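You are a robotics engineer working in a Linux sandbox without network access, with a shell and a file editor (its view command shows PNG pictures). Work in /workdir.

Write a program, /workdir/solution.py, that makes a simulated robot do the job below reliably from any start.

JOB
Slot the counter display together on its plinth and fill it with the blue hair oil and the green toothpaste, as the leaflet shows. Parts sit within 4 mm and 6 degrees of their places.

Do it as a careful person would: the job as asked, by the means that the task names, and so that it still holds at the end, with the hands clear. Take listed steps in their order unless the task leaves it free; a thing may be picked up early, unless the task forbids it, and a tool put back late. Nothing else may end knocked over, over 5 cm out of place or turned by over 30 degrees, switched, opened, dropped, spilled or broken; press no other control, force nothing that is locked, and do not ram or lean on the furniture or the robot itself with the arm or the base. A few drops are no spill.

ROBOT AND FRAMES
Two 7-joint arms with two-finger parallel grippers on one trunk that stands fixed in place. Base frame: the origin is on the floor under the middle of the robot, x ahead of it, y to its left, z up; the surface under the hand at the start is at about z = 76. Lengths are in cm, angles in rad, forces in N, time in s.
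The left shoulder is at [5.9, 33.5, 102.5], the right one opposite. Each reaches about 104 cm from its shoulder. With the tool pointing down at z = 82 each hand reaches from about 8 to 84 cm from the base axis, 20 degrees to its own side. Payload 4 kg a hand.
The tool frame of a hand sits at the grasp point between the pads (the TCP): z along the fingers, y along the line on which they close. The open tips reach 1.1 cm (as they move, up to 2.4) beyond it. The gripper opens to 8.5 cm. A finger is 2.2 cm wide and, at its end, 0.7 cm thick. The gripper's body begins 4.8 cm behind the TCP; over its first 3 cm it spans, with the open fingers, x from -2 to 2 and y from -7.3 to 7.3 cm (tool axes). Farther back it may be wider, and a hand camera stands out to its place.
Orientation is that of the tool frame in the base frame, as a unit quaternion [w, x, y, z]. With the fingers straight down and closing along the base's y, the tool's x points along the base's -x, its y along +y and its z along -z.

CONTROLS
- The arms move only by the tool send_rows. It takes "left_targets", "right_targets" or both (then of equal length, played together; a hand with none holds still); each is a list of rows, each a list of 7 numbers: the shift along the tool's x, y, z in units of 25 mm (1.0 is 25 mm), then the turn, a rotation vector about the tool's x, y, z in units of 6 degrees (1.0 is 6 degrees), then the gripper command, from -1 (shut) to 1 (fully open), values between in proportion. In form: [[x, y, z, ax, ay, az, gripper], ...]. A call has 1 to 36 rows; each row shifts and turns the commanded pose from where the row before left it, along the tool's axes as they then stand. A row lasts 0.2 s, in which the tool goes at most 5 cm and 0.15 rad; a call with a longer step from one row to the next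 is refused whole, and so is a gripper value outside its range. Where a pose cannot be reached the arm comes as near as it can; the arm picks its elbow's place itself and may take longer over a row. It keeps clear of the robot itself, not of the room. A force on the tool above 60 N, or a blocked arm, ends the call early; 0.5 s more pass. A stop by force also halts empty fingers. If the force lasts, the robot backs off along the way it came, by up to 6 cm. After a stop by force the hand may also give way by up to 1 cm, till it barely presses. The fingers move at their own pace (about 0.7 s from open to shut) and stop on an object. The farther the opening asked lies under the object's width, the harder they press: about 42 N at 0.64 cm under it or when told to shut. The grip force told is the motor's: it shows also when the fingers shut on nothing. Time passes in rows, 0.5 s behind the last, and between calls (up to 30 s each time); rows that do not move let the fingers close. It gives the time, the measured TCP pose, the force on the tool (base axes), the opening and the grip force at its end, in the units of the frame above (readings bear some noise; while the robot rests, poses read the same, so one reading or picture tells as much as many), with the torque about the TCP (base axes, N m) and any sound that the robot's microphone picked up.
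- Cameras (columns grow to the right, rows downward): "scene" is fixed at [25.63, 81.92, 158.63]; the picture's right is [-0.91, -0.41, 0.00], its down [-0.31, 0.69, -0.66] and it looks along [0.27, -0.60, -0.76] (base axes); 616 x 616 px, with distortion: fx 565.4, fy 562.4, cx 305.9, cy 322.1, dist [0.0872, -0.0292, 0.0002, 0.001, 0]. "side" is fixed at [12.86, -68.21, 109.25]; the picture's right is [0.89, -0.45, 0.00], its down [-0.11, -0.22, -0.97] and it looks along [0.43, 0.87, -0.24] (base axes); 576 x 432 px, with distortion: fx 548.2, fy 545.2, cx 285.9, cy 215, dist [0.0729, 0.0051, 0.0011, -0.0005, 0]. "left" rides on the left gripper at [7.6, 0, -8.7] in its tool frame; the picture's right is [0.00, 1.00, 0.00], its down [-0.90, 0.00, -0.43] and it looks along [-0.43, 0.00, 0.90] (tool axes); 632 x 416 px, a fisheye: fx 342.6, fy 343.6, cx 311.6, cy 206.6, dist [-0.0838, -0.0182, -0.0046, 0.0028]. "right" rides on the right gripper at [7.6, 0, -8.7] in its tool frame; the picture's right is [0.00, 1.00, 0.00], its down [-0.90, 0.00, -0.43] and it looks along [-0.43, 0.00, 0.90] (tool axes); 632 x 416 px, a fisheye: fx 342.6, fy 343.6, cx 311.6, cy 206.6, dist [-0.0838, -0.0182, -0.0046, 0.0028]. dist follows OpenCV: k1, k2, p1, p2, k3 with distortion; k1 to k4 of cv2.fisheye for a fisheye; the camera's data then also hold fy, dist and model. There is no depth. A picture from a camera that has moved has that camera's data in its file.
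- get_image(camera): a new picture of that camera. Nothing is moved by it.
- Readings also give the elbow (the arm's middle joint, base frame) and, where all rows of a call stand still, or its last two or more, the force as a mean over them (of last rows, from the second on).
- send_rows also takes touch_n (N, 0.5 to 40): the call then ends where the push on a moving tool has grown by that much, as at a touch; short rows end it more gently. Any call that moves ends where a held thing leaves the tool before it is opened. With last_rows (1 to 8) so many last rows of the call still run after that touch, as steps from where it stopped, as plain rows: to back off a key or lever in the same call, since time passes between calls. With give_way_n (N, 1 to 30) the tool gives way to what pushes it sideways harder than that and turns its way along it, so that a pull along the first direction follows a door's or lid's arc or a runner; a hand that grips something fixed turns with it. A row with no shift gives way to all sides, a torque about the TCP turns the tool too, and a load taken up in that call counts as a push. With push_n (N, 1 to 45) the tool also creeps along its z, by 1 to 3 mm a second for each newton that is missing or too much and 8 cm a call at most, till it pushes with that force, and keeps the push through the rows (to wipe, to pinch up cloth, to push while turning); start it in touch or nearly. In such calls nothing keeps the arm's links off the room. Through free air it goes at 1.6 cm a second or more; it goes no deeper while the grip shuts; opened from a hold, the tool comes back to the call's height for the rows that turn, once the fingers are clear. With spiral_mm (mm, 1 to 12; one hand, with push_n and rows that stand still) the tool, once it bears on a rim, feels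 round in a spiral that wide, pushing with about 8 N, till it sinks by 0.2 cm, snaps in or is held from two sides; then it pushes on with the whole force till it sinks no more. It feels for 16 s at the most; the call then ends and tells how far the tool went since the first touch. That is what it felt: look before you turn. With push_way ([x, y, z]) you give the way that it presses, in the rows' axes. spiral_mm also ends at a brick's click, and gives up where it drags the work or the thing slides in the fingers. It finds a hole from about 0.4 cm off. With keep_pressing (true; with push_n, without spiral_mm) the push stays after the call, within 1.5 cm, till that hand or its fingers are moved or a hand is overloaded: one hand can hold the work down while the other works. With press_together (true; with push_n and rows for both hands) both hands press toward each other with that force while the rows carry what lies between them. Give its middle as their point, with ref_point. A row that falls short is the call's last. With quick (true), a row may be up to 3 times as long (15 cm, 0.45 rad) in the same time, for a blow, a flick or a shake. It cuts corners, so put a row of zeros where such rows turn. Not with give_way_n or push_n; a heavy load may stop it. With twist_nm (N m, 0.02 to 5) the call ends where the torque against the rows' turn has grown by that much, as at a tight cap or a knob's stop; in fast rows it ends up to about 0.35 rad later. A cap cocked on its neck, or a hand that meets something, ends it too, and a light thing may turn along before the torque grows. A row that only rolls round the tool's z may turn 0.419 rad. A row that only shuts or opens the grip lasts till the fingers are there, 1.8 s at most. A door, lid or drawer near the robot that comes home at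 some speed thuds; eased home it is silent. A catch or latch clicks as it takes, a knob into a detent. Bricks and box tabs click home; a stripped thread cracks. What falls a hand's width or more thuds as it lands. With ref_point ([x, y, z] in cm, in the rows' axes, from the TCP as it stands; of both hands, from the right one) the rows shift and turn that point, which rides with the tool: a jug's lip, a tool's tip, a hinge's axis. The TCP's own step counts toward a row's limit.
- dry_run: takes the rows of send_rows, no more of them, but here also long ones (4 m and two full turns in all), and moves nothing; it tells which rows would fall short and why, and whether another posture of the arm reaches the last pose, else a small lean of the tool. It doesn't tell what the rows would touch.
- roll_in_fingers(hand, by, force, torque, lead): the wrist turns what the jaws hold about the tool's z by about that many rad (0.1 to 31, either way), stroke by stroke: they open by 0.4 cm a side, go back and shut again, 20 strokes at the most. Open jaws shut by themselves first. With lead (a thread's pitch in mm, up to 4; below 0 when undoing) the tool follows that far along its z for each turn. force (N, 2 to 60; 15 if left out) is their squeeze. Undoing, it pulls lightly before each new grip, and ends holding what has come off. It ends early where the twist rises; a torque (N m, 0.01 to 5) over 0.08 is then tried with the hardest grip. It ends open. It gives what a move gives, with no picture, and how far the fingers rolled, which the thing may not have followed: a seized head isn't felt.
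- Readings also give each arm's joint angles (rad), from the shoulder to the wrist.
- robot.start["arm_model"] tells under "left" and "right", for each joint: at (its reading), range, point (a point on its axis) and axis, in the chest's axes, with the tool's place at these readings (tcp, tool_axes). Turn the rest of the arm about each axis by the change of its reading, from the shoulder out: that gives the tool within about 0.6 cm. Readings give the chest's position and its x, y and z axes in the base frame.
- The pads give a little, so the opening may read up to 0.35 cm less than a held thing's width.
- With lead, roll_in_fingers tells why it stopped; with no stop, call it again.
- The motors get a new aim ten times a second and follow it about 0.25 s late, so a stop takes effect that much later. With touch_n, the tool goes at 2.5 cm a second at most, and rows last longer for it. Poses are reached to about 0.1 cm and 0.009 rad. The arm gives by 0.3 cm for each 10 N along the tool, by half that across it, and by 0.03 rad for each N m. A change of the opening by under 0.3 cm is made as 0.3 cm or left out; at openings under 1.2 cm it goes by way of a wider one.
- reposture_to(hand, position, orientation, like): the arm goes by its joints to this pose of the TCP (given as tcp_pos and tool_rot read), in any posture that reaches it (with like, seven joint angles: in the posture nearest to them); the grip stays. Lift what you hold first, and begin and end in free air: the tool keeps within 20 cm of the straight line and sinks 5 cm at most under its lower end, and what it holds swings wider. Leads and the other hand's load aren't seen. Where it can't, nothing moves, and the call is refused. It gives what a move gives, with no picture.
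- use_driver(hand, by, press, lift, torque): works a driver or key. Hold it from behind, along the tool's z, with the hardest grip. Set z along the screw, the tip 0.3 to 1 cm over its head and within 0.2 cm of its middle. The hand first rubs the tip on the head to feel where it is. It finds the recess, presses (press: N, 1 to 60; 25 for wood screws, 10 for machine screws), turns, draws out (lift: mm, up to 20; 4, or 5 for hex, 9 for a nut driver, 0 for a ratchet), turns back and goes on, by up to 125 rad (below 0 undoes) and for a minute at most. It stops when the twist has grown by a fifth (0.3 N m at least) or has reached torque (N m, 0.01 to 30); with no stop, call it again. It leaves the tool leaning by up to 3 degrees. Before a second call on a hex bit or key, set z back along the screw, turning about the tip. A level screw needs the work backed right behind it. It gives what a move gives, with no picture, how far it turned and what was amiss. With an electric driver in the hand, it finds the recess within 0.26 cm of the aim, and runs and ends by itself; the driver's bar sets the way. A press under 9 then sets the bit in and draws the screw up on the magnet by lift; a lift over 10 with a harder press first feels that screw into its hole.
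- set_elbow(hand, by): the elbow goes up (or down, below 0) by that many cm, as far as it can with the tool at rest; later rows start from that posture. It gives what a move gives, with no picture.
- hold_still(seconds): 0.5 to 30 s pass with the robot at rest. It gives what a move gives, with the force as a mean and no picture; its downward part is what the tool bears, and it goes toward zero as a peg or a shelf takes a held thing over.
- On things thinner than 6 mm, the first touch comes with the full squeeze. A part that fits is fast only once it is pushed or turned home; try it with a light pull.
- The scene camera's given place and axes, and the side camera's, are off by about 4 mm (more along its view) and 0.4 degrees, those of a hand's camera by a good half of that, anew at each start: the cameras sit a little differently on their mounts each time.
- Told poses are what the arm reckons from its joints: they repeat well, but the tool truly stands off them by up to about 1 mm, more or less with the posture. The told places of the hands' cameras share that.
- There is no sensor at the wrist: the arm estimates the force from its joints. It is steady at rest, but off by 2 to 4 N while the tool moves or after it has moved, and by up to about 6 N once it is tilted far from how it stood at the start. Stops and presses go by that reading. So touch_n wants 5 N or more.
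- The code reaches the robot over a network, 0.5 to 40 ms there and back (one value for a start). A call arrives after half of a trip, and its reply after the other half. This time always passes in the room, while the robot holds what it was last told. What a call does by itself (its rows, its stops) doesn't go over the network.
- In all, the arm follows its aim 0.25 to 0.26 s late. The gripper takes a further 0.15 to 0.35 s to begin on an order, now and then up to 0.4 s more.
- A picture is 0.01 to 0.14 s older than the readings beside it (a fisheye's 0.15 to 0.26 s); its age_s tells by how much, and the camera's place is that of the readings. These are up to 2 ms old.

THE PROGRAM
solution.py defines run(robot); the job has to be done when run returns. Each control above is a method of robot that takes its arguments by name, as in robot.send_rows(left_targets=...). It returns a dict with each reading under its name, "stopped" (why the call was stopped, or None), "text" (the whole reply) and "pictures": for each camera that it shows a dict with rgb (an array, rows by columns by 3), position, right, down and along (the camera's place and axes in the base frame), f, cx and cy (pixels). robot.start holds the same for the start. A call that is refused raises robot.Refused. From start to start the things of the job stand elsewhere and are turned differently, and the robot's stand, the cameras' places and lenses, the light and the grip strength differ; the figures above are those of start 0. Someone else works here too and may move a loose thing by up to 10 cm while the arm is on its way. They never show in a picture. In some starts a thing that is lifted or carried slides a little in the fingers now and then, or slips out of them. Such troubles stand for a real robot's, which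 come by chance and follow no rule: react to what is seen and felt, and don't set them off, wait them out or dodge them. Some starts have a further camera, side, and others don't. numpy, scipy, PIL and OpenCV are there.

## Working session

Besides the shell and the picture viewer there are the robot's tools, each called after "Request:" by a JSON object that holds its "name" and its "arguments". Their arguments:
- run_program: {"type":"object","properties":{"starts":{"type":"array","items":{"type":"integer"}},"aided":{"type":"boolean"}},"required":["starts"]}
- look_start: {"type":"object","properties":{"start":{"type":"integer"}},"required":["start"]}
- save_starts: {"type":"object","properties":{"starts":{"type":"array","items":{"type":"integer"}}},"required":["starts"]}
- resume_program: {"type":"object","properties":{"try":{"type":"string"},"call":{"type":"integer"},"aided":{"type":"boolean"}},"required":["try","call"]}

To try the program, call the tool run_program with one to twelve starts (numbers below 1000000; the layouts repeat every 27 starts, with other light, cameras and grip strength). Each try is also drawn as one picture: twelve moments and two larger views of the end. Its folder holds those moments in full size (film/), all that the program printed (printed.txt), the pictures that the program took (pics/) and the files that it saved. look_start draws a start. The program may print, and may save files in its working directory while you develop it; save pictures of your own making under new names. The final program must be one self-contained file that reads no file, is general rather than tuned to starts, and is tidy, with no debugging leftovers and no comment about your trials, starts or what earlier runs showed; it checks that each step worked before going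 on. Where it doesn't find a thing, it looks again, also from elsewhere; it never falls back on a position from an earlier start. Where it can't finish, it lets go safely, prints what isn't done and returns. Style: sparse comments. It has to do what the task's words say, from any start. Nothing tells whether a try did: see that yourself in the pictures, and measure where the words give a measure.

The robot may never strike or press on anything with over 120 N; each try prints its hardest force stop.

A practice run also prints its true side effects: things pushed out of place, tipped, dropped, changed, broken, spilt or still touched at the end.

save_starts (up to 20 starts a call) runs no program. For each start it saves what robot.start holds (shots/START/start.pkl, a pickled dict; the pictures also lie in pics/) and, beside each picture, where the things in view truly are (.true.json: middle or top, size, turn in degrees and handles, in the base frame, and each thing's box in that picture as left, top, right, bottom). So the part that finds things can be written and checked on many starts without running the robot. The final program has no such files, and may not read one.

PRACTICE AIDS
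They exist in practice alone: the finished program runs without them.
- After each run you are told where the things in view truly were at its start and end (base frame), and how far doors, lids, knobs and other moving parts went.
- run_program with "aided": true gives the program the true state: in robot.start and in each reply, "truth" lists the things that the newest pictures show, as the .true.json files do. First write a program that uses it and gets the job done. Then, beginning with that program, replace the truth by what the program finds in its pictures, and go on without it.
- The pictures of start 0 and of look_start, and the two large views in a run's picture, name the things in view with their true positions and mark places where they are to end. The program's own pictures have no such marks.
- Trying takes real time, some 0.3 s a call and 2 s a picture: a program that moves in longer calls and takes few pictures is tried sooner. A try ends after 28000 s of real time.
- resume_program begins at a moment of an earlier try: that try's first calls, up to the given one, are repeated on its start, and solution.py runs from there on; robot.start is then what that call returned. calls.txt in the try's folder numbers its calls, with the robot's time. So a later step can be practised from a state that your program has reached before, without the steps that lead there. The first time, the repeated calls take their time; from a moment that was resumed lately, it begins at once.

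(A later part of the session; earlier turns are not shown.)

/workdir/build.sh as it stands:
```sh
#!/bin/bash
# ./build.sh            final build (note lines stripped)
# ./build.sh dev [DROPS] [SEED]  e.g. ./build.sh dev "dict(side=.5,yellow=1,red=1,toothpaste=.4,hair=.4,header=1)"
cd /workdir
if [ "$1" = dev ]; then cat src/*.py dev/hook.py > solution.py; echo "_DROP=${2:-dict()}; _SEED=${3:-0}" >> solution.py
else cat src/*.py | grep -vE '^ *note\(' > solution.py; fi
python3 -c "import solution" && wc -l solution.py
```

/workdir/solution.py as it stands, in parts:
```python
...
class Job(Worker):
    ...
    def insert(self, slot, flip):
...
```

```bash
cd /workdir && cat src/h_job.py
```

```text
# ---------------------------------------------------------------- getting about and looking

Hold = namedtuple("Hold", "hand thing grasp")
PARKED = {"left": pose((43, 55, 111), aimed(0.95)), "right": pose((45, -51, 111), aimed(-0.85))}


def view_pose(target, yaw, tilt, distance):
    R = aimed(yaw * DEG, tilt * DEG)
    return pose(target - R @ (LENS + distance * np.array([-0.28, 0, 0.96])), R)


class Worker:
    def __init__(self, robot):
        self.robot, self.arms, self.table, self.hold = robot, Arms(robot), Table(), None
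        self.fixed = [name for name in robot.start["pictures"] if name not in HANDS]
        self.mounts = {name: Unknown(np.eye(4), np.repeat([0.25, 0.005], 3)) for name in HANDS}
        self.mounts.update({name: Unknown(np.eye(4), [0.5, 0.5, 1, 0.009, 0.009, 0.009]) for name in self.fixed})

    def carry(self):
        if self.hold:
            hand, thing, grasp = self.hold
            thing.T = self.arms.tool(hand) @ inv(grasp.T)
            if not self.arms.holds(hand):
                self.hold = None
                self.arms.jaw[hand] = grasp.open
                self.arms.line(hand, shifted(self.arms.aim[hand], 6 * Z), 1.0)
                raise Trouble(f"the {thing.name} slipped out of the fingers", thing)

    def route(self, hand, goal):
        """A way to the goal that keeps the hand and its load clear of everything, and that the arm can follow."""
        arms, without = self.arms, []
        start = arms.aim[hand]
        points = np.vstack([hand_points(width) for width in {round(arms.width(hand), 1), round(max(arms.width(hand), arms.jaw[hand]), 1)}])
        if self.hold and self.hold.hand == hand:
            points, without = np.vstack([points, apply(inv(self.hold.grasp.T), self.hold.thing.shape.hull)]), [self.hold.thing]
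        obstacles = self.table.obstacles(*without, also=arm_boxes(arms.now, other_hand(hand)))
        ends = [(T[:3, 3], obstacles.gap(apply(T, points))) for T in (start, goal)]
        if ends[1][1] < 0 or strain(hand, goal) > 1.12:
            return None

        def clear(T, least=-np.inf):
            wanted = min(2.5, *(gap - 0.3 + 0.15 * max(np.linalg.norm(T[:2, 3] - p[:2]) - 0.5, 0) for p, gap in ends))
            return obstacles.gap(apply(eased(hand, T), points), 2.6) >= max(wanted, least)

        turn = turn_between(hand, start, arms.wound(hand), goal)
        top = max(start[2, 3], goal[2, 3])
        for turn in (turn, turn - np.copysign(2 * np.pi, turn)):
            refused = 0
            for z in (0, *(top + np.array([0, 3, 6, 9, 13, 17, 22, 28]))):
                a, b = (shifted(T, max(z - T[2, 3], 0) * Z) for T in (start, goal))
                if (refused < 2 and all(clear(T, 0.8) for T in [a, *glide(a, b, turn, 1.5)])
                        and all(map(clear, glide(start, a, step=1.5) + glide(b, goal, step=1.5)))):
                    marks = [eased(hand, T) for T in glide(start, a, step=2) + glide(a, b, turn) + glide(b, goal, step=2)]
                    poses = [T for A, B in zip([start, *marks], [*marks, goal]) for T in glide(A, B, step=3.1, angle=0.135)]
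                    if arms.reaches(hand, poses):
                        return poses
                    refused += 1
        return None

    def travel(self, hand, goal):
        poses = self.route(hand, goal)
        stopped = self.arms.follow(hand, poses) if poses else "no clear way"
        note("travel", hand, goal[:3, 3], stopped) if stopped else None
        self.carry()
        if poses and (self.arms.now["stopped"] or self.arms.presses(hand)):
            self.arms.line(hand, shifted(self.arms.tool(hand), 5 * Z), 1.0)
            raise Trouble(f"something is in the way of the {hand} hand", self.table.plinth)
        return not stopped

    def park(self, hand):
        arms, goal = self.arms, PARKED[hand]
        there = apart(arms.tool(hand), goal)[0] < 2 or self.travel(hand, goal)
        if arms.twisted(hand) and (there or self.travel(hand, eased(hand, shifted(arms.aim[hand], (118 - arms.aim[hand][2, 3]) * Z)))):
            arms.untwist(hand, goal)
            self.carry()

    def views(self, *cameras):
        self.arms.rest()
        self.carry()
        return [View(name, self.robot.get_image(camera=name)["pictures"][name], self.mounts[name], self.arms.now) for name in cameras]

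    def open_wide(self, hand, goal):
        """Goes there with the fingers out of the camera's way, if there is room for that."""
        if self.arms.twisted(hand):
            self.park(hand)
        for self.arms.jaw[hand] in (8.5, self.arms.jaw[hand], 2.5):
            if self.travel(hand, goal):
                return True
        self.arms.jaw[hand] = self.arms.width(hand)
        return False

    def view_from(self, hand, T):
        return self.views(hand) if self.open_wide(hand, T) else []

    def viewpoints(self, hands, target, tilts, distances):
        obstacles = self.table.obstacles()
        for hand, yaw, tilt, distance in itertools.product(hands, range(-180, 180, 15), tilts, distances):
            T = view_pose(target, yaw, tilt, distance)
            if strain(hand, T) < 0.7 and elbow_ahead(hand, T) > 0.05 and T[0, 3] > 24 and obstacles.gap(apply(T, hand_points(8.5)), 3.1) > 3:
                yield hand, T, apply(T, LENS)

    def view_from_best(self, options):
        for _, hand, T in sorted(options, key=lambda option: -option[0])[:30:2]:
            self.park(other_hand(hand))
            if self.open_wide(hand, T):
                return self.views(hand)
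        return []

    def look_at(self, target, views):
        """One more view of the target, from where little hides it and it has not been seen yet."""
        sights = [unit(target - view.T[:3, 3]) for view in views if view.close_to(target)]
        obstacles, marks, options = self.table.obstacles(), target + lattice([box(-4, 4, -4, 4, 0, 2)], 2), []
        for hand, T, eye in self.viewpoints(HANDS, target, (-12, 5, 20), (31,)):
            fresh = min([0.7] + [np.linalg.norm(unit(target - eye) - sight) for sight in sights])
            effort = abs(wind(hand, T) - self.arms.wound(hand)) + apart(self.arms.aim[hand], T)[0] / 25
            options.append((fresh * (1.2 - obstacles.hide(eye, marks).mean()) - 0.03 * effort, hand, T))
        return self.view_from_best(options)

    def surround(self, target, views, count):
        for _ in range(count - sum(view.close_to(target) for view in views)):
            views += self.look_at(target, views)

    def watch(self, way=0 * Z, side=None):
        """Sets the free hand's camera to see the held part from its side, after it has gone that way; gives the cameras to use."""
        worker, thing, _ = self.hold
        boxes, middle = arm_boxes(self.arms.now, worker), thing.middle + way
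        arm, others = Boxes(boxes + moved(pose(way), boxes)), self.table.obstacles(thing)
        marks, options = apply(thing.T, thing.shape.hull) + way, []
        for hand, T, eye in self.viewpoints([other_hand(worker)], middle, (20, 35), (28, 36, 46)):
            shown = 1 - (arm.hide(eye, marks) | others.hide(eye, marks)).mean()
            across = abs(unit(middle - eye) @ (self.arms.tool(worker)[:3, 1] if side is None else side))
            if arm.gap(apply(T, hand_points(8.5)), 8) > 7:
                options.append((shown * min(across, 0.65) * 50 / (np.linalg.norm(middle - eye) + 20), hand, T))
        for worth, hand, T in sorted(options, key=lambda option: -option[0])[:8]:
            if self.travel(hand, T):
                note("watch", worth)
                return [hand] + self.fixed * int(worth < 0.25)
        return self.fixed

    def survey(self):
        table, start = self.table, self.robot.start
        views, missing = [View(name, picture, self.mounts[name], start) for name, picture in start["pictures"].items()], table.kits
        for x, y, yaw, tilt in ((33, 0, 0, 0.2), (50, 8, 0.5, 0), (42, -8, 1.2, 0)):
            views += self.view_from("right", pose((x + 8, -16 - y, 110), aimed(-yaw, tilt)))
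            views += self.view_from("left", pose((x, 38 + y, 110), aimed(yaw + 0.1, tilt)))
            missing = [kit for kit in missing if not table.find_kit(kit, views)]
            if not missing:
                break
        else:
            raise Trouble("could not find the " + " or the ".join(kit.name for kit in missing))
        table.find_clutter(views)
        if table.plinth.T[:3, 1] @ [1, 0.5, 0] < 0:
            table.kits[0].put(table.plinth.T @ HALF_TURN)
        for hand, kit, side in (("right", table.kits[1], -1), ("left", table.kits[0], 1)):
            for yaw, tilt, distance in ((0, 15, 27), (90, -5, 33), (180, -20, 25), (270, 0, 30)):
                views += self.view_from(hand, view_pose(kit.stand.T[:3, 3] + 2 * Z, side * yaw, tilt, distance))
            self.park(hand)
        table.calibrate(views, self.mounts.values())
        table.find_clutter(views)

    def orient(self, carton, before, views):
        """Tells which way round a carton lies: as before if it has hardly turned, or else by its print."""
        carton.T = min(lookalikes(carton.T), key=lambda T: apart(before, T)[1])
        if apart(before, carton.T)[1] < 25 * DEG and carton.T[2, 2] > 0.9:
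            return
        obstacles = self.table.obstacles(carton)
        for face in sorted(lookalikes(carton.T)[:4], key=lambda T: T[2, 1]):
            if self.table.read_print(carton, views):
                break
            marks = apply(face, [(0, -1.2, z) for z in (2, 4, 7, 9)])
            options = [(facing(face, eye) * (not obstacles.hide(eye, marks).any()), hand, T)
                       for hand, T, eye in self.viewpoints(HANDS, carton.middle, (-12, 5, 20, 35), (22, 28))]
            views += self.view_from_best([option for option in options if option[0] > 0.02])
        if not self.table.read_print(carton, views):
            self.table.unread.add(carton)
        self.table.trial(carton, carton.T, views)

    def still_in_kit(self, thing, views):
        table, kit = self.table, self.table.homes[thing][0]
        if thing not in kit.members:
            return False
        self.surround(thing.middle, views, 3)
        if not table.confirm(kit.things, views, NUDGED, cameras=sags(views)):
            if not (table.find_kit(kit, views) and table.confirm(kit.things, views, NUDGED, cameras=sags(views))):
                return False
        if not table.confirm([thing], views, SEATED):
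            return False
        table.enter(thing)
        return True

    def locate(self, thing, views):
        """Looks for a part from side after side, first close to where it was."""
        if self.still_in_kit(thing, views):
            return
        table, before, near = self.table, thing.T, thing.middle
        target = np.r_[near[:2], TABLE + 3]
        elsewhere = sorted((np.array([x, y, TABLE + 6]) for x in (42, 62) for y in (-25, 0, 25, 50)), key=lambda p: np.linalg.norm(p - near))
        thing.T, looks = None, 0
        table.enter(thing)
        while elsewhere and looks < 6:
            views += self.look_at(target, views)
            self.surround(target, views, 2)
            scan = Scan(views, table.scene + table.clutter)
            target = scan.spot(thing.shape.colour, near)
            note("spot", target)
            if target is None:
                target = elsewhere.pop(0)
                continue
            looks += 1
            if looks > 1 and table.find_loose(thing, scan, target) > 0.76 - 0.04 * looks:
                if thing.shape is CARTON:
                    self.orient(thing, before, views)
                thing.T = rested(thing.shape, thing.T)
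                return table.enter(thing)
            thing.T = None
        thing.T = before
        raise Trouble(f"could not find the {thing.name}", thing)

    def review(self, views):
        """Checks the display and each part in it."""
        table = self.table
        self.surround(table.plinth.middle + 4 * Z, views, 3)
        if not (table.confirm(table.display, views, NUDGED, cameras=sags(views)) or table.find_display(views)):
            raise Trouble("could not find the display", table.plinth)
        for thing in list(table.placed)[::-1]:
            loaded = any(thing in table.bearers(other.shape) for other in table.placed)
            if not (loaded or table.confirm([thing], views, SEATED) and table.sits(thing, table.placed[thing])):
                self.locate(thing, views)


# ---------------------------------------------------------------- the job

# a part's spread between the pads, along the tool's axes and about its x and y
FIRM, SLID = (0.06, 0.07, 0.05, 0.012, 0.015), (0.4, 0.08, 0.4, 0.015, 0.08)


def feelers(shape):
    """For each attempt, the shifts along and across the display and the twists with which a part feels its way in."""
    def around(*steps):
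        return [0 * X] + [sign * step for step in steps for sign in (1, -1)]

    if shape is CARTON:           # it swings in the light grip at each touch, and has to be measured again
        return [[aside] for aside in [0 * X] + around(0.16 * X, 0.16 * Y)]
    if shape in SHELVES:
        return 4 * [around(0.1 * X, 0.2 * X, 0.3 * X)]
    return 2 * [around(0.16 * X, 0.16 * Y), around(*[7 * DEG * Z] * (shape is BOTTLE), 0.2 * (X + Y), 0.2 * (X - Y))]


class Job(Worker):
    passes, tried = 0, ()

    def plans(self, thing):
        """Ways to take a part, each with a way to set it; then those after which the other hand has to take over,
        or the part has to be set down where there is more room."""
        table, grasps = self.table, GRASPS[thing.shape]
        slots, direct = table.free_slots(thing.shape), picks(table, thing, [grasp for grasp in grasps if grasp.seats])
        for slot in slots:
            goals = puts(table, thing, slot, dict.fromkeys(pick.grasp for pick in direct))
            yield [(pick.cost + put.cost + 0.15 * abs(wind(pick.hand, pick.T) - wind(pick.hand, put.T)), pick, put)
                   for pick in direct for put in goals if pick[1:3] == put[1:3]]
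        goals = puts(table, thing, slots[0], grasps)
        for ways in (partial(picks, grasps=grasps), leaning_picks):
            yield [(pick.cost + 2 * next(takers(pick.hand, pick.grasp, goals), [4])[0], pick, None) for pick in ways(table, thing)[:50]]

    def choose(self, things, vary):
        """The next part and how to take it. A pinch that has come to nothing twice is left out while there are others."""
        table = self.table
        side = 1 if things[0].shape is PANEL else -1
        for thing in sorted(things, key=lambda thing: (0, -thing.middle[2]) if table.loose(thing) else (1, side * thing.T[1, 3])):
            for plans in self.plans(thing):
                plans = [plan for plan in plans if sum(plan[1].grasp.pinch is pinch for pinch in self.tried) < 2]
                for cost, pick, put in sorted(plans, key=lambda plan: plan[0] + vary * table.rng.random())[:8]:
                    hand, above = pick.hand, shifted(pick.T, 5.5 * upward(pick.T))
< truncated lines 276-353 >
... - hull).max() < 1
        self.hold = hold
        self.carry()
        note("lifted", firm)
        if not firm:
            self.find_load(views + self.views(*set(self.watch()) - set(self.fixed)))
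            self.park(other_hand(hand))

    def release(self):
        (hand, _, grasp), self.hold = self.hold, None
        self.arms.grip(hand, grasp.loose)
        self.arms.line(hand, shifted(self.arms.aim[hand], 5.5 * upward(self.arms.aim[hand])), 0.8)

    def measure_load(self, views):
        """Finds the part in the fingers, where it may have slid; false if it is not seen there."""
        hand, thing, grasp = self.hold
        tool, before, hinge = self.arms.tool(hand), thing.T, grasp.hinge @ grasp.T[:3, :3]
        pads = tool @ pose((0, 0, tip(grasp.width) - 1.2), rot(np.arctan2(hinge[0], hinge[2]) * Y))

        def fit(spread, favour, x=0, z=0, angle=0, twist=0, along=0):
            slid = pads @ nudge(np.array([x, 0, z, 0, angle, 0]))
            thing.T = slid @ inv(pads) @ before @ pose(along * X, rot(twist * Z))
            load = self.table.fit([thing], views, np.r_[spread, 1.5 * spread[4] if hinge.any() else 0.012], slid)
            backing = (load.backing[::2].mean() + load.backing[::2].min()) / 2
            if not favour:        # among so many poses, one will always fit fairly well by chance
                backing = backing * ramp(load.shown, 0, 60) - 0.1 * ramp(backing, 0.8, 0.6) * ramp(load.shown, 200, 60)
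            return backing - 0.3 * self.table.overlap(thing) + favour, thing.T

        fits = [fit(FIRM, 0.13), fit(SLID, 0.1)]
        if max(worth for worth, _ in fits) < 0.86:
            fits += [fit(SLID, 0, *start) for start in itertools.product((-0.8, 0.8), (-1.2, 0, 1.2, 2.4), np.arange(-36, 37, 12) * DEG)]
            fits += [fit(SLID, 0.05, twist=twist) for twist in grasp.twists(self.arms.width(hand))]
            fits += [fit(SLID, 0, along=along) for along in range(-8, 9) if thing.shape in SHELVES]
        if max(worth for worth, _ in fits) < 0.55:
            fits += [fit(SLID, 0, *start) for start in itertools.product((-3, -1.5, 0, 1.5, 3), (0, 1.5, 3, 4.5), np.arange(-75, 76, 15) * DEG)]
        best, thing.T = max(fits, key=lambda fit: fit[0])
        note("load", offset(pads, thing.T @ inv(before) @ pads), [w for w, _ in fits[:2]], [max(w for w, _ in fits[2:])] if fits[2:] else "", thing=thing, views=views)
        if best > 0.45:
            self.hold = Hold(hand, thing, grasp.at(inv(thing.T) @ tool))
        self.carry()
        return best > 0.45

    def find_load(self, views):
        if not self.measure_load(views):
            raise Trouble(f"lost sight of the {self.hold.thing.name} in the fingers", self.hold.thing)

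    def read_load(self):
        """Looks at the front or back of a held carton, to tell which way up it is."""
        hand, carton, _ = self.hold
        views = self.views(hand, *self.watch(side=carton.T[:3, 1]))
        self.find_load(views)
        self.table.read_print(carton, views)
        self.table.unread.remove(carton)
        T = inv(carton.T) @ self.arms.tool(hand)
        self.hold = Hold(hand, carton, min(GRASPS[CARTON], key=lambda grasp: np.dot(apart(grasp.T, T), (1, 3)) - grasp.seats).at(T))

    def inspect(self, cameras):
        """Measures the display and the held part, as the working hand sees them."""
        table, (hand, thing, _) = self.table, self.hold
        views = self.views(hand, *cameras)
        for sag in sags(views[1:]):
            sag.spread = sag.spread * 2
        if not table.confirm(table.display, views, NUDGED, cameras=sags(views[1:])):
            if not table.find_display(views + self.views(*set(self.fixed) - set(cameras))):
                raise Trouble("the display is not where it was", table.plinth)
        self.find_load(views)
        bearers = table.bearers(thing.shape)
        bodies = [Body([b], [0.06, 0.06, 0.02, 0.002, 0.01 if b.shape is PANEL else 0.002, 0.006]) for b in bearers]
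        if bodies:
            settle(bodies, views, table.scene)
            note("bearers", [(offset(b.expected, b.T), b.support) for b in bodies])
        if thing.shape in GOODS and bodies[0].support < 0.75 and table.risen(bearers[0], views):
            raise Trouble(f"the {bearers[0].name} has come off its tabs", bearers[0])

    def lower(self, top, bottom):
        """Takes the held part from over its seat down till it touches; gives its height there."""
        arms, (hand, thing, grasp) = self.arms, self.hold
        foot = apply(inv(grasp.T), [thing.shape.lo, thing.shape.hi * [1, 1, 0]])
        arms.line(hand, top, 0.5)
        arms.trim(hand, top, foot)
        self.carry()
        near = shifted(bottom, 0.35 * Z)
        way = near[:3, 3] - top[:3, 3]
        start, drop = arms.aim[hand], -way[2]
        steps = [d for d in np.r_[np.arange(0.12, 1, 0.12), np.arange(1.1, drop, 0.3)] if d < drop] + [drop]
        if not arms.follow(hand, [shifted(start, way * d / drop) for d in steps], touch_n=7):
            if drop > 3:
                arms.trim(hand, near, foot)
            if not arms.presses(hand):
                arms.line(hand, shifted(arms.aim[hand], -2 * Z), 0.1, touch_n=6)
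        self.carry()
        return arms.tool(hand)[2, 3] - bottom[2, 3]

    def insert(self, slot, flip):
        table, arms = self.table, self.arms
        hand, thing, _ = self.hold
        shape, depth = thing.shape, DEPTH[thing.shape]

        def tool_at(height, x=0, y=0, twist=0):
            return table.seat(shape, slot) @ pose((x, y, height), rot(twist * Z)) @ flip @ self.hold.grasp.T

        def feel_in(asides):
            height, play = depth, np.r_[table.play(shape, slot), 0]
            for aside in asides:
                height = self.lower(tool_at(height + 0.4, *aside), tool_at(0, *(0.6 * aside + play)))
                note("down", aside, height, arms.force(hand), thing=thing)
                if height < max(0.4, (depth - 1) / 2):
                    if shape in GOODS:      # the touch tells their height better than the pictures do
                        self.hold = Hold(hand, thing, self.hold.grasp.at(shifted(self.hold.grasp.T, height * Z)))
                    self.inspect(cameras)
                    note("seated?", offset(table.seat(shape, slot) @ flip, thing.T))
                    return table.sits(thing, slot, 1.15)
            return False

        forward = -{YELLOW: 1.8, RED: 1.0}.get(shape, 0)
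        obstacles, planned = table.obstacles(thing), tool_at(0)
        hull = apply(table.seat(shape, slot), shape.hull + forward * Y)
        heights = sorted(depth + np.array([3, 4.5, 6.5, 8.5]), key=lambda h: -obstacles.gap(hull + h * Z, 1.95))
        if not any(self.travel(hand, tool_at(height, y=forward)) for height in heights):
            raise Trouble(f"the {hand} hand did not get to the display", thing)
        if thing in table.unread:
            return self.read_load()
        cameras = self.watch(tool_at(depth + 0.7)[:3, 3] - arms.aim[hand][:3, 3])
        for asides in feelers(shape):
            self.inspect(cameras)
            distance, angle = apart(planned, tool_at(0))
            if distance > 1.2 or angle > 5 * DEG:
                return
            level = tool_at(depth + 0.7)
            over = shifted(level, max(arms.aim[hand][2, 3] - level[2, 3] - 1.5, 0) * Z)
            touched = arms.follow(hand, glide(arms.aim[hand], over, step=0.5) + glide(over, level, step=0.5), touch_n=10)
            self.carry()
            note("entry", touched, thing=thing)
            if not touched:
                self.inspect(cameras)
                if feel_in(asides):
                    return self.leave(slot, cameras)
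            arms.line(hand, shifted(arms.aim[hand], max(level[2, 3] - arms.aim[hand][2, 3] + 1, 1.5) * Z), 0.5)
        raise Trouble(f"the {thing.name} does not go in", thing)

    def leave(self, slot, cameras):
        table = self.table
        hand, thing, _ = self.hold
        self.release()
        thing.T = pose((*thing.T[:2, 3], table.seat(thing.shape, slot)[2, 3]), rot(heading(thing.T[:3, 0]) * Z))
        table.placed[thing] = slot
        if not (table.confirm([thing], self.views(hand, *cameras), [0.07, 0.07, 0.02, 0.003, 0.005, 0.008]) and table.sits(thing, slot)):
            raise Trouble(f"the {thing.name} did not stay in its place", thing)
        self.tried = ()
        note("PLACED", thing.name, slot, thing=thing)

    def hand_over(self, goals):
        table, arms = self.table, self.arms
        giver, thing, grasp = self.hold
        hand, obstacles = other_hand(giver), table.obstacles(thing)
        for _, taker in itertools.islice(takers(giver, grasp, goals), 8):
            options = []
            for T in meetings(table, giver, grasp, taker):
                poses = {giver: T @ grasp.T, hand: T @ taker.T @ pose(-6 * Z)}
                points = np.vstack([apply(T, thing.shape.hull), *(apply(P, hand_points(8.5)) for P in poses.values())])
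                if all(P[2, 2] < -0.3 and strain(h, P) < 0.7 for h, P in poses.items()) and obstacles.gap(points) > 3:
                    options.append((len(options) / 10 + sum(3 * ramp(abs(wind(h, P) - 165 * DEG), 150 * DEG, 180 * DEG) for h, P in poses.items()), poses))
            for _, poses in sorted(options, key=lambda option: option[0])[:3]:
                self.park(hand)
                note("meet", hand, taker.contact, taker.T[:3, 2], taker.seats, poses[giver][:3, 3], poses[giver][:3, 2], poses[hand][:3, 2])
                if not (self.travel(giver, poses[giver]) and self.open_wide(hand, poses[hand])):
                    continue
                views = self.views(hand, giver, *self.fixed)
                self.find_load(views)
                table.confirm([thing], views, np.repeat([0.1, 0.01], 3), pose(thing.middle), sags(views[1:]))
                T = thing.T @ taker.T
                distance, angle = apart(poses[hand] @ pose(6 * Z), T)
                if distance > 1.5 or angle > 8 * DEG or distance > 0.5 and not self.hold.grasp.leaves_room(taker):
                    return self.park(hand)
                if arms.reaches(hand, glide(arms.aim[hand], T)):
                    self.hold = Hold(hand, thing, self.take(hand, thing, taker, -T[:3, 2]))
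                    arms.grip(giver, grasp.open)
                    arms.line(giver, arms.aim[giver] @ pose(-7 * Z), 1.0)
                    return self.park(giver)
        raise Trouble(f"the hands cannot pass the {thing.name} on", thing)

    def deliver(self):
        """Sets the held part into the display, or passes it to the other hand if this grasp cannot."""
        table, arms = self.table, self.arms
        hand, thing, grasp = self.hold
        slots = table.free_slots(thing.shape)
        for slot in slots:
            for put in sorted(puts(table, thing, slot, [grasp], 0.2), key=lambda put: put.cost + 0.15 * abs(wind(hand, put.T) - arms.wound(hand))):
                over = shifted(put.T, (DEPTH[thing.shape] + 3) * Z)
                way = glide(arms.aim[hand], over, turn_between(hand, arms.aim[hand], arms.wound(hand), over))
                if put.hand == hand and arms.reaches(hand, way + [put.T]):
                    return self.insert(slot, put.flip)
        self.hand_over(puts(table, thing, slots[0], GRASPS[thing.shape]))

    def set_down(self):
        """Puts a held plate back into its stand if it can, and anything else on the freest spot of the table."""
        table, arms = self.table, self.arms
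        margin = 0 if self.measure_load(self.views(self.hold.hand, *self.watch())) else 9
        hand, thing, grasp = self.hold
        shape, (kit, place) = thing.shape, table.homes[thing]
        flat = levelled(shape, pose(rotation=rot(-lean_and_yaw(arms.aim[hand])[0]) @ thing.T[:3, :3]) @ pose(-shape.middle))
        hull, obstacles = apply(flat, shape.hull), table.obstacles(thing)
        spots = table.rng.dirichlet([0.5] * len(table.kits), 200) @ [k.stand.T[:3, 3] for k in table.kits] - hull[:, 2].min() * Z
        goals = [kit.stand.T @ place @ flip for flip in flips(shape) if grasp.seats and shape not in GOODS and not margin]
        goals += [shifted(flat, spot) for spot in sorted(spots, key=lambda spot: -obstacles.gap(hull + spot + 3 * Z))[:30:3]]
        self.park(other_hand(hand))
        arms.line(hand, shifted(arms.aim[hand], margin * Z))
        any(self.travel(hand, shifted(goal @ grasp.T, (5 + margin) * Z)) for goal in goals)
        height = apply(thing.T, shape.hull)[:, 2].min() - TABLE
        arms.line(hand, shifted(arms.aim[hand], -(height + 0.3) * Z), 0.25, touch_n=6)
        self.carry()
        self.release()

    def recover(self, thing):
        table = self.table
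        if self.hold:
            self.set_down()
        for hand in HANDS:
            self.park(hand)
        views = self.views(*self.fixed)
        for part in table.parts:
            if part is thing or table.loose(part):
                self.locate(part, views)
        self.review(views)

    def step(self, vary):
        for hand in filter(self.arms.twisted, HANDS):
            self.park(hand)
        if not self.hold:
            self.passes = 0
            return self.fetch(self.table.next_step(), vary)
        self.passes += 1
        if self.passes > 7:
            raise Trouble(f"could not bring the {self.hold.thing.name} to its place", self.hold.thing)
        self.deliver()

    def work(self):
        table, doubt, last, spent = self.table, None, None, np.zeros(len(self.table.parts) + 1)
        self.survey()
        while spent.max() < 36:
            spent[len(table.placed)] += 1
            try:
                if doubt:
                    self.recover(doubt)
                    doubt = None
                elif table.next_step():
                    self.step(0.1 * max(spent[len(table.placed)] - 8, 0))
                else:
                    self.recover(table.plinth)
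                    if not table.next_step():
                        return
            except (Trouble, ValueError, self.robot.Refused) as trouble:
                note("TROUBLE", trouble)
                spent[len(table.placed)] += 2
                doubt = getattr(trouble, "thing", None) or doubt or (table.plinth if str(trouble) == last else None)
                last = str(trouble)
        raise Trouble("too many setbacks")

    def finish(self):
        steps = [self.set_down] * bool(self.hold) + [partial(self.park, hand) for hand in HANDS]
        for step in steps:
            try:
                step()
            except (Trouble, self.robot.Refused) as trouble:
                print(trouble)


def run(robot):
    job = Job(robot)
    try:
        job.work()
    except Exception as trouble:
        note("STOP", trouble)
        missing = [thing.name for thing in job.table.parts if thing not in job.table.placed]
        print(f"Stopped: {trouble}. Not in place: {', '.join(missing) or 'nothing'}.")
    job.finish()
```

```bash
cd /workdir && sed -n 270,358p src/h_job.py && cat dev/hook.py
```

```text
        side = 1 if things[0].shape is PANEL else -1
        for thing in sorted(things, key=lambda thing: (0, -thing.middle[2]) if table.loose(thing) else (1, side * thing.T[1, 3])):
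            for plans in self.plans(thing):
                plans = [plan for plan in plans if sum(plan[1].grasp.pinch is pinch for pinch in self.tried) < 2]
                for cost, pick, put in sorted(plans, key=lambda plan: plan[0] + vary * table.rng.random())[:8]:
                    hand, above = pick.hand, shifted(pick.T, 5.5 * upward(pick.T))
                    self.park(other_hand(hand))
                    onward = [pick.T, above]
                    if put:
                        over = shifted(put.T, (DEPTH[thing.shape] + 3) * Z)
                        onward += glide(above, over, turn_between(hand, above, wind(hand, above), over), 8, 0.4) + [put.T]
                    self.arms.jaw[hand] = pick.grasp.open
                    there = self.route(hand, above)
                    note("plan", thing.name, hand, put and put.slot, cost, pick.grasp.contact, pick.grasp.T[:3, 2], wind(hand, pick.T) / DEG, bool(there))
                    if there and self.arms.reaches(hand, there[::-6][::-1] + onward):
                        self.tried += (pick.grasp.pinch,)
                        return thing, pick
        if self.tried:
            self.tried = ()
            return self.choose(things, vary)
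        self.drag(things[0])
        raise Trouble(f"no arm can bring the {things[0].name} to its place", things[0])

    def drag(self, thing):
        arms = self.arms
        for (_, hand, _, T, *_), shift in drags(self.table, thing):
            self.park(other_hand(hand))
            arms.grip(hand, 0)
            if self.travel(hand, shifted(T, 3 * Z)):
                arms.line(hand, shifted(T, -0.5 * Z), 0.3, touch_n=6)
                start = arms.aim[hand]
                arms.follow(hand, [start] * 7 + glide(start, shifted(start, shift), step=0.6), push_n=8, push_way=(-T[2, :3]).tolist())
                note("dragged", hand, shift, arms.force(hand), arms.now["stopped"])
                arms.line(hand, shifted(arms.tool(hand), 5 * Z), 1.0)
                thing.T = shifted(thing.T, shift)
                return

    def take(self, hand, thing, grasp, way, roll=0.0):
        """Closes a hand on a part, coming from that way; gives the grasp as it turned out."""
        arms, T = self.arms, thing.T @ grasp.T
        arms.grip(hand, grasp.open)
        stopped = (arms.line(hand, shifted(T, 4 * way)) or arms.line(hand, T, 0.5, touch_n=10)
                   or arms.trim(hand, T, np.zeros((1, 3)), 0.08))
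        note("before grip", stopped, offset(T, arms.tool(hand)), thing=thing)
        if not stopped or apart(arms.tool(hand), T)[0] < 0.35:
            arms.grip(hand, grasp.shut)
            arms.rest()
            note("gripped", arms.width(hand), arms.now[hand + "_grasp_force"], arms.force(hand), thing=thing)
            if arms.holds(hand) and -0.37 < arms.width(hand) - grasp.width < 0.3 + abs(roll):
                return grasp.at(grasp.T @ nudge(offset(T, arms.tool(hand)) * [1, 0, 1, 0, 1, 0]))
            arms.grip(hand, grasp.open)
        arms.line(hand, shifted(T, 5.5 * way), 1.0)
        raise Trouble(f"the fingers did not get hold of the {thing.name}", None if self.hold else thing)

    def fetch(self, things, vary):
        table, arms = self.table, self.arms
        thing, (_, hand, grasp, T, _, turn) = self.choose(things, vary)
        if not self.open_wide(hand, shifted(T, 5.5 * upward(T))):
            raise Trouble(f"the {hand} hand did not get to the {thing.name}", thing)
        views, kit = self.views(hand), table.homes[thing][0]
        at_home = thing in kit.members
        if not (table.confirm(kit.things if at_home else [thing], views, [0.3, 0.3, 0.05, 0.002, 0.002, 0.015 if at_home else 0.05], pose(thing.middle))
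                and table.confirm([thing], views, SEATED, pose(thing.middle))):
            raise Trouble(f"the {thing.name} is not where it was", thing)
        out = 0 * Z if at_home else way_out(table, thing)
        note("way out", out, rotvec(turn)[2] / DEG) if not at_home else None
        thing.T = thing.T @ turn
        self.hold = Hold(hand, thing, self.take(hand, thing, grasp, upward(T), rotvec(turn)[2]))
        kit.members.pop(thing, None)
        start, free = arms.aim[hand], shifted(arms.aim[hand], out)
        stopped = arms.follow(hand, glide(start, free, step=0.7) + glide(free, shifted(free, max(6.5 - out[2], 3) * Z), step=0.7), touch_n=20)
        self.carry()
        if stopped and arms.tool(hand)[2, 3] < start[2, 3] + 3.2:
            arms.line(hand, start, 0.7)
            self.release()
            raise Trouble(f"could not lift the {thing.name}", thing)
        self.check_lift()

    def check_lift(self):
        """Sees how the part has come up. If it seems to have slid far, the free hand takes a closer look."""
        hand, thing, _ = hold = self.hold
        hull = apply(thing.T, thing.shape.hull)
        views = self.views(hand, *self.fixed)
        firm = self.measure_load(views) and np.abs(apply(thing.T, thing.shape.hull) - hull).max() < 1
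        self.hold = hold
        self.carry()
        note("lifted", firm)
        if not firm:
            self.find_load(views + self.views(*set(self.watch()) - set(self.fixed)))


# ======== development logging
import pickle as _pk, time as _tm, traceback as _tb
np.set_printoptions(precision=3, suppress=True, linewidth=250)
_TN={'display plinth':PLINTH,'blue side panel':PANEL,'red shelf':RED,'yellow shelf':YELLOW,'header card':HEADER,'blue hair oil bottle':BOTTLE,'green toothpaste carton':CARTON}
import re as _re
def _fmt(x):
    if isinstance(x,(float,np.floating)): return f'{x:.2f}'.replace('0.','.',int(abs(x)<1))
    if isinstance(x,np.ndarray) and x.shape==(6,): return '<'+' '.join(map(_fmt,x[:3]))+'|'+' '.join(f'{v/DEG:.1f}' for v in x[3:])+'>'
    if isinstance(x,(list,tuple,np.ndarray)): return '['+' '.join(map(_fmt,x))+']'
    x=_re.sub('; the commanded pose now.*','',str(x))
    return _re.sub(r'stopped in row (\d+) \((\w+) hand\): the force on the tool changed by as much as was asked',r'touch@\1',x)
class _Spy:
    def __init__(s,r):
        s.r=r; s.start=r.start; s.Refused=r.Refused; s.calls=[('start',{},s.strip(r.start))]; s.truth=r.start.get('truth') or []; s.n=0; s.clock=0
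        s.f=open('log.txt','w'); s.t0=_tm.time(); s.pics=0; s.first=list(s.truth); s.last=s.truth
    def strip(s,d):
        d=dict(d); d['pictures']={k:{a:b for a,b in v.items() if a!='rgb'} for k,v in d.get('pictures',{}).items()}; return d
    def log(s,*a):
        print(f'[{s.n} t{s.clock:.0f} p{s.pics}]',*map(_fmt,a),file=s.f,flush=True)
    def __getattr__(s,name):
        def call(**k):
            try: d=getattr(s.r,name)(**k)
            except s.r.Refused as e:
                s.log('REFUSED',name,str(e)[:200]); s.calls.append((name,k,None)); raise
            s.n+=1; s.pics+=name=='get_image'; s.clock=d.get('clock',s.clock); s.calls.append((name,k,s.strip(d)))
            if d.get('truth'): s.truth=d['truth']
            if d.get('stopped') and 'as was asked' not in d['stopped']: s.log('STOPPED',name,d['stopped'])
            if name=='dry_run' and 'short' in d['text']: s.log('dry',d['text'][:170])
            for key in d:
                if 'sound' in key or 'heard' in key: s.log('SOUND',d[key])
            return d
        return call
_J=[None]; _TR=[]
def _true(thing):
    tr=_J[0].robot.truth
    if isinstance(tr,dict): tr=tr['things']
    c=[t for t in tr if _TN.get(t['name']) is thing.shape]
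    return min(c,key=lambda t:np.linalg.norm(t['centre']-thing.middle)) if c and thing.T is not None else None
def _vs(thing):
    t=_true(thing)
    if not t: return ''
    return f"| T {' '.join(map(str,t['centre']))} y{t['yaw']:.0f} t{t['tilt']} d{_fmt(thing.middle-t['centre'])} {(heading(thing.T[:3,0])/DEG-t['yaw']+90)%180-90:.1f}"+(f" myt{np.arccos(thing.T[2,2])/DEG:.0f}" if t['tilt']>6 else '')
def note(*a,thing=None,views=None,**_):
    job=_J[0]; job.robot.log(*a,_vs(thing) if thing else ''); tb=job.table
    if a[0]=='calibrated':
        for t in (tb.plinth,tb.panels[0],tb.red,tb.header,tb.cartons[0]): job.robot.log('  ',t.name,_vs(t))
    if a[0] in ('TROUBLE','STOP') and not isinstance(a[1],Trouble): job.robot.log(_tb.format_exc()); print('EXC',_tb.format_exc()[-300:])
    if a[0]=='TROUBLE': print(f'{job.robot.n}:',str(a[1])[:90])
    if a[0] in ('loose','TROUBLE') and 'Replay' not in type(job.robot.r).__name__:
        _pk.dump(dict(T=[t.T for t in tb.scene],clutter=[(t.shape.boxes,t.T) for t in tb.clutter],placed={tb.scene.index(t):s for t,s in tb.placed.items()},
            mounts={n:m.T for n,m in job.mounts.items()},thing=tb.scene.index(thing) if thing else None,spot=a[1] if a[0]=='loose' else None,
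            views=[v.n for v in views or []],hold=job.hold and (job.hold.hand,tb.scene.index(job.hold.thing),job.hold.grasp.T)),open(f'state_{job.robot.n}.pkl','wb'))
        _pk.dump(job.robot.calls,open('calls.pkl','wb'))
    if a[0]=='PLACED': _TR.clear()
    if a[0]=='TROUBLE':
        _TR.append(str(a[1]))
        if _TR.count(_TR[-1])>=3+3*('no arm' in _TR[-1]) and 'slipped' not in _TR[-1]: raise RuntimeError('3 times')
    if 'Replay' in type(job.robot.r).__name__: job.robot.r.on_note(job,job.robot.n,a,thing,views)
_vi=View.__init__
def _view_init(s,*a): _vi(s,*a); s.n=(len(_J[0].robot.calls)-1 if _J[0] else 0,s.name)
View.__init__=_view_init
_ji=Job.__init__
def _job_init(s,robot):
    _ji(s,robot); _J[0]=s
    rng=np.random.default_rng(int(abs(robot.start['left_tcp_pos'][0])*1000+abs(robot.start['pictures']['left']['cx'])*10)+_SEED); follow=s.arms.follow
    todo={t for t in s.table.parts if rng.random()<_DROP.get(t.name.split()[0],0)}
    def dropping(hand,poses,**k):
        if s.hold and s.hold.thing in todo and k.get('touch_n')==20 and rng.random()<.3:
            todo.discard(s.hold.thing); n=int(rng.integers(5,len(poses)+1)); follow(hand,poses[:n],**k); jaw=s.arms.jaw[hand]
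            s.arms.grip(hand,s.hold.grasp.open); follow(hand,poses[n:]); s.arms.grip(hand,jaw); s.arms.rest(); robot.log('FORCED DROP at lift',s.hold.thing.name,n); return None
        if s.hold and s.hold.hand==hand and s.hold.thing in todo and len(poses)>10 and not k:
            todo.discard(s.hold.thing); n=int(rng.integers(1,len(poses)-2)); follow(hand,poses[:n]); jaw=s.arms.jaw[hand]
            s.arms.jaw[hand]=s.hold.grasp.open; follow(hand,poses[n:n+4]); s.arms.grip(hand,jaw); s.arms.rest(); robot.log('FORCED DROP',s.hold.thing.name,n,len(poses)); return 'dropped'
        return follow(hand,poses,**k)
    s.arms.follow=dropping
    def mislead(things):
        tb=s.table
        if rng.random()>=_DROP.get('move',0): return
        ob=tb.obstacles(*things,*([s.hold.thing] if s.hold else [])); pts=lattice([b for t in things for b in t.boxes()],2); c=pose(things[0].T[:3,3])
        for _ in range(200):
            d=np.r_[rng.uniform(3,10)*unit(rng.standard_normal(2)),0,0,0,rng.uniform(-.3,.3)]; M=c@nudge(d)@inv(c)
            if ob.gap(apply(M,pts)+.6*Z)>.5:
                for t in things: t.T=M@t.T
                return robot.log('MISLED',things[0].name,d)
    fetch,deliver,twisted=s.fetch,s.deliver,s.arms.twisted
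    def fetch2(things,vary):
        if 'move' in _DROP: mislead(s.table.homes[things[0]][0].things)
        return fetch(things,vary)
    def deliver2():
        if 'move' in _DROP and s.passes==1: mislead(s.table.display)
        return deliver()
    left={h:_DROP.get('twist',0) for h in HANDS}; untwist=s.arms.untwist
    def twisted2(h): return twisted(h) or left[h]>0 and len(s.table.placed)>=15-4*left[h]
    def untwist2(h,T): left[h]-=1; return untwist(h,T)
    orient=s.orient
    def orient2(c,before,views):
        orient(c,before,views)
        if _DROP.get('wrong') and c.T[2,2]<.5 and rng.random()<_DROP['wrong']:
            c.T=lookalikes(c.T)[4]; s.table.unread.add(c); robot.log('FORCED wrong way up')
    s.orient=orient2
    s.fetch,s.deliver,s.arms.twisted,s.arms.untwist=fetch2,deliver2,twisted2,untwist2
Job.__init__=_job_init
def _final():
    job=_J[0]; tb=job.table; p=_true(tb.plinth)
    if not p: return
    P=pose((*p['centre'][:2],TABLE),rot(p['yaw']*DEG*Z))
    if P[:3,0]@tb.plinth.T[:3,0]<0: P=P@HALF_TURN
    out=[]
    for t,slot in tb.placed.items():
        x,y,z={PANEL:(slot*SPAN,0,.6),YELLOW:(0,1.7,7.2),RED:(0,-3.4,5.2),CARTON:(slot*PITCH,1.7,2.2),BOTTLE:(slot*PITCH,-3.4,2.2),HEADER:(0,5.1,13.1)}[t.shape]
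        q=_true(t); out.append((np.linalg.norm(apply(P,np.array([x,y,z])+t.shape.middle)-q['centre']),np.hypot((q['yaw']-p['yaw']+90)%180-90,q['tilt'])))
    job.robot.log('FINAL',out); print('placed',len(out),'worst',_fmt(np.max(out,0)) if out else '')
_run=run
def run(robot):
    spy=_Spy(robot)
    try:
        _run(spy); _final()
    except Exception:
        spy.log(_tb.format_exc()); print('CRASH',_tb.format_exc()[-100:])
    finally:
        spy.log('END real',_tm.time()-spy.t0,'cpu',_tm.process_time(),'rss',__import__('resource').getrusage(0).ru_maxrss//1024)
        if 'Replay' not in type(robot).__name__: _pk.dump(spy.calls,open('calls.pkl','wb'))
```

```bash
cd /workdir && ./build.sh dev "dict(side=.15,yellow=.3,red=.2,toothpaste=.6,hair=.3,header=.3,wrong=.7)" 3 && python3 -m pyflakes solution.py 2>&1 | head; python3 -c "import pylint" 2>&1; python3 -c "import flake8" 2>&1
```

```text
2136 solution.py
python3.13: No module named pyflakes
Traceback (most recent call last):
  File "<string>", line 1, in <module>
    import pylint
ModuleNotFoundError: No module named 'pylint'
Traceback (most recent call last):
  File "<string>", line 1, in <module>
    import flake8
ModuleNotFoundError: No module named 'flake8'
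```

```bash
cd /workdir && cat > dev/lint.py <<'E'
import ast,sys,builtins,symtable,importlib
sys.path.insert(0,'/workdir'); src=open('/workdir/solution.py').read(); import solution as S
def walk(t):
    for s in t.get_symbols():
        if s.is_global() and s.is_referenced() and not hasattr(S,s.get_name()) and not hasattr(builtins,s.get_name()): print('undefined',s.get_name(),'in',t.get_name())
    for c in t.get_children(): walk(c)
walk(symtable.symtable(src,'s','exec'))
tree=ast.parse(src)
stored={n.attr for n in ast.walk(tree) if isinstance(n,ast.Attribute) and isinstance(n.ctx,ast.Store)}
defs={n.name for n in ast.walk(tree) if isinstance(n,(ast.FunctionDef,ast.ClassDef))}
names={n.id for n in ast.walk(tree) if isinstance(n,ast.Name) and isinstance(n.ctx,ast.Store)}
import numpy as np,cv2
known=stored|defs|names|set(dir(np.ndarray))|set(dir(list))|set(dir(dict))|set(dir(set))|set(dir(str))|set(dir(np))|set(dir(cv2))|set(dir(np.linalg))|set(dir(np.random.default_rng()))
for v in vars(S).values():
    known|=set(getattr(v,'_fields',()))
print('odd attrs',sorted({n.attr for n in ast.walk(tree) if isinstance(n,ast.Attribute) and n.attr not in known}))
used={n.id for n in ast.walk(tree) if isinstance(n,ast.Name) and isinstance(n.ctx,ast.Load)}|{n.attr for n in ast.walk(tree) if isinstance(n,ast.Attribute) and isinstance(n.ctx,ast.Load)}
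imps={(a.asname or a.name) for n in ast.walk(tree) if isinstance(n,(ast.Import,ast.ImportFrom)) for a in n.names}
print('unused',sorted((defs|names|imps|stored)-used-{'__init__','run','_'}))
for f in ast.walk(tree):
    if isinstance(f,ast.FunctionDef):
        st={n.id for n in ast.walk(f) if isinstance(n,ast.Name) and isinstance(n.ctx,ast.Store)}|{a.arg for a in f.args.args}
        ld={n.id for n in ast.walk(f) if isinstance(n,ast.Name) and isinstance(n.ctx,ast.Load)}
        if st-ld-{'_','self'}: print('unused local',f.name,st-ld-{'_','self'})
E
./build.sh && python3 dev/lint.py; ./build.sh dev "dict(side=.15,yellow=.3,red=.2,toothpaste=.6,hair=.3,header=.3,wrong=.7)" 3
```

```text
1985 solution.py
undefined shape in top
undefined pinch in top
undefined side in top
undefined tilt in top
odd attrs ['Refused', 'as_matrix', 'as_quat', 'as_rotvec', 'create_group', 'default_rng', 'dry_run', 'from_matrix', 'from_quat', 'from_rotvec', 'gaussian_filter', 'gaussian_filter1d', 'get_image', 'hold_still', 'islice', 'map_coordinates', 'product', 'reposture_to', 'send_rows']
unused []
unused local search {'score'}
unused local choose {'cost'}
2136 solution.py
```

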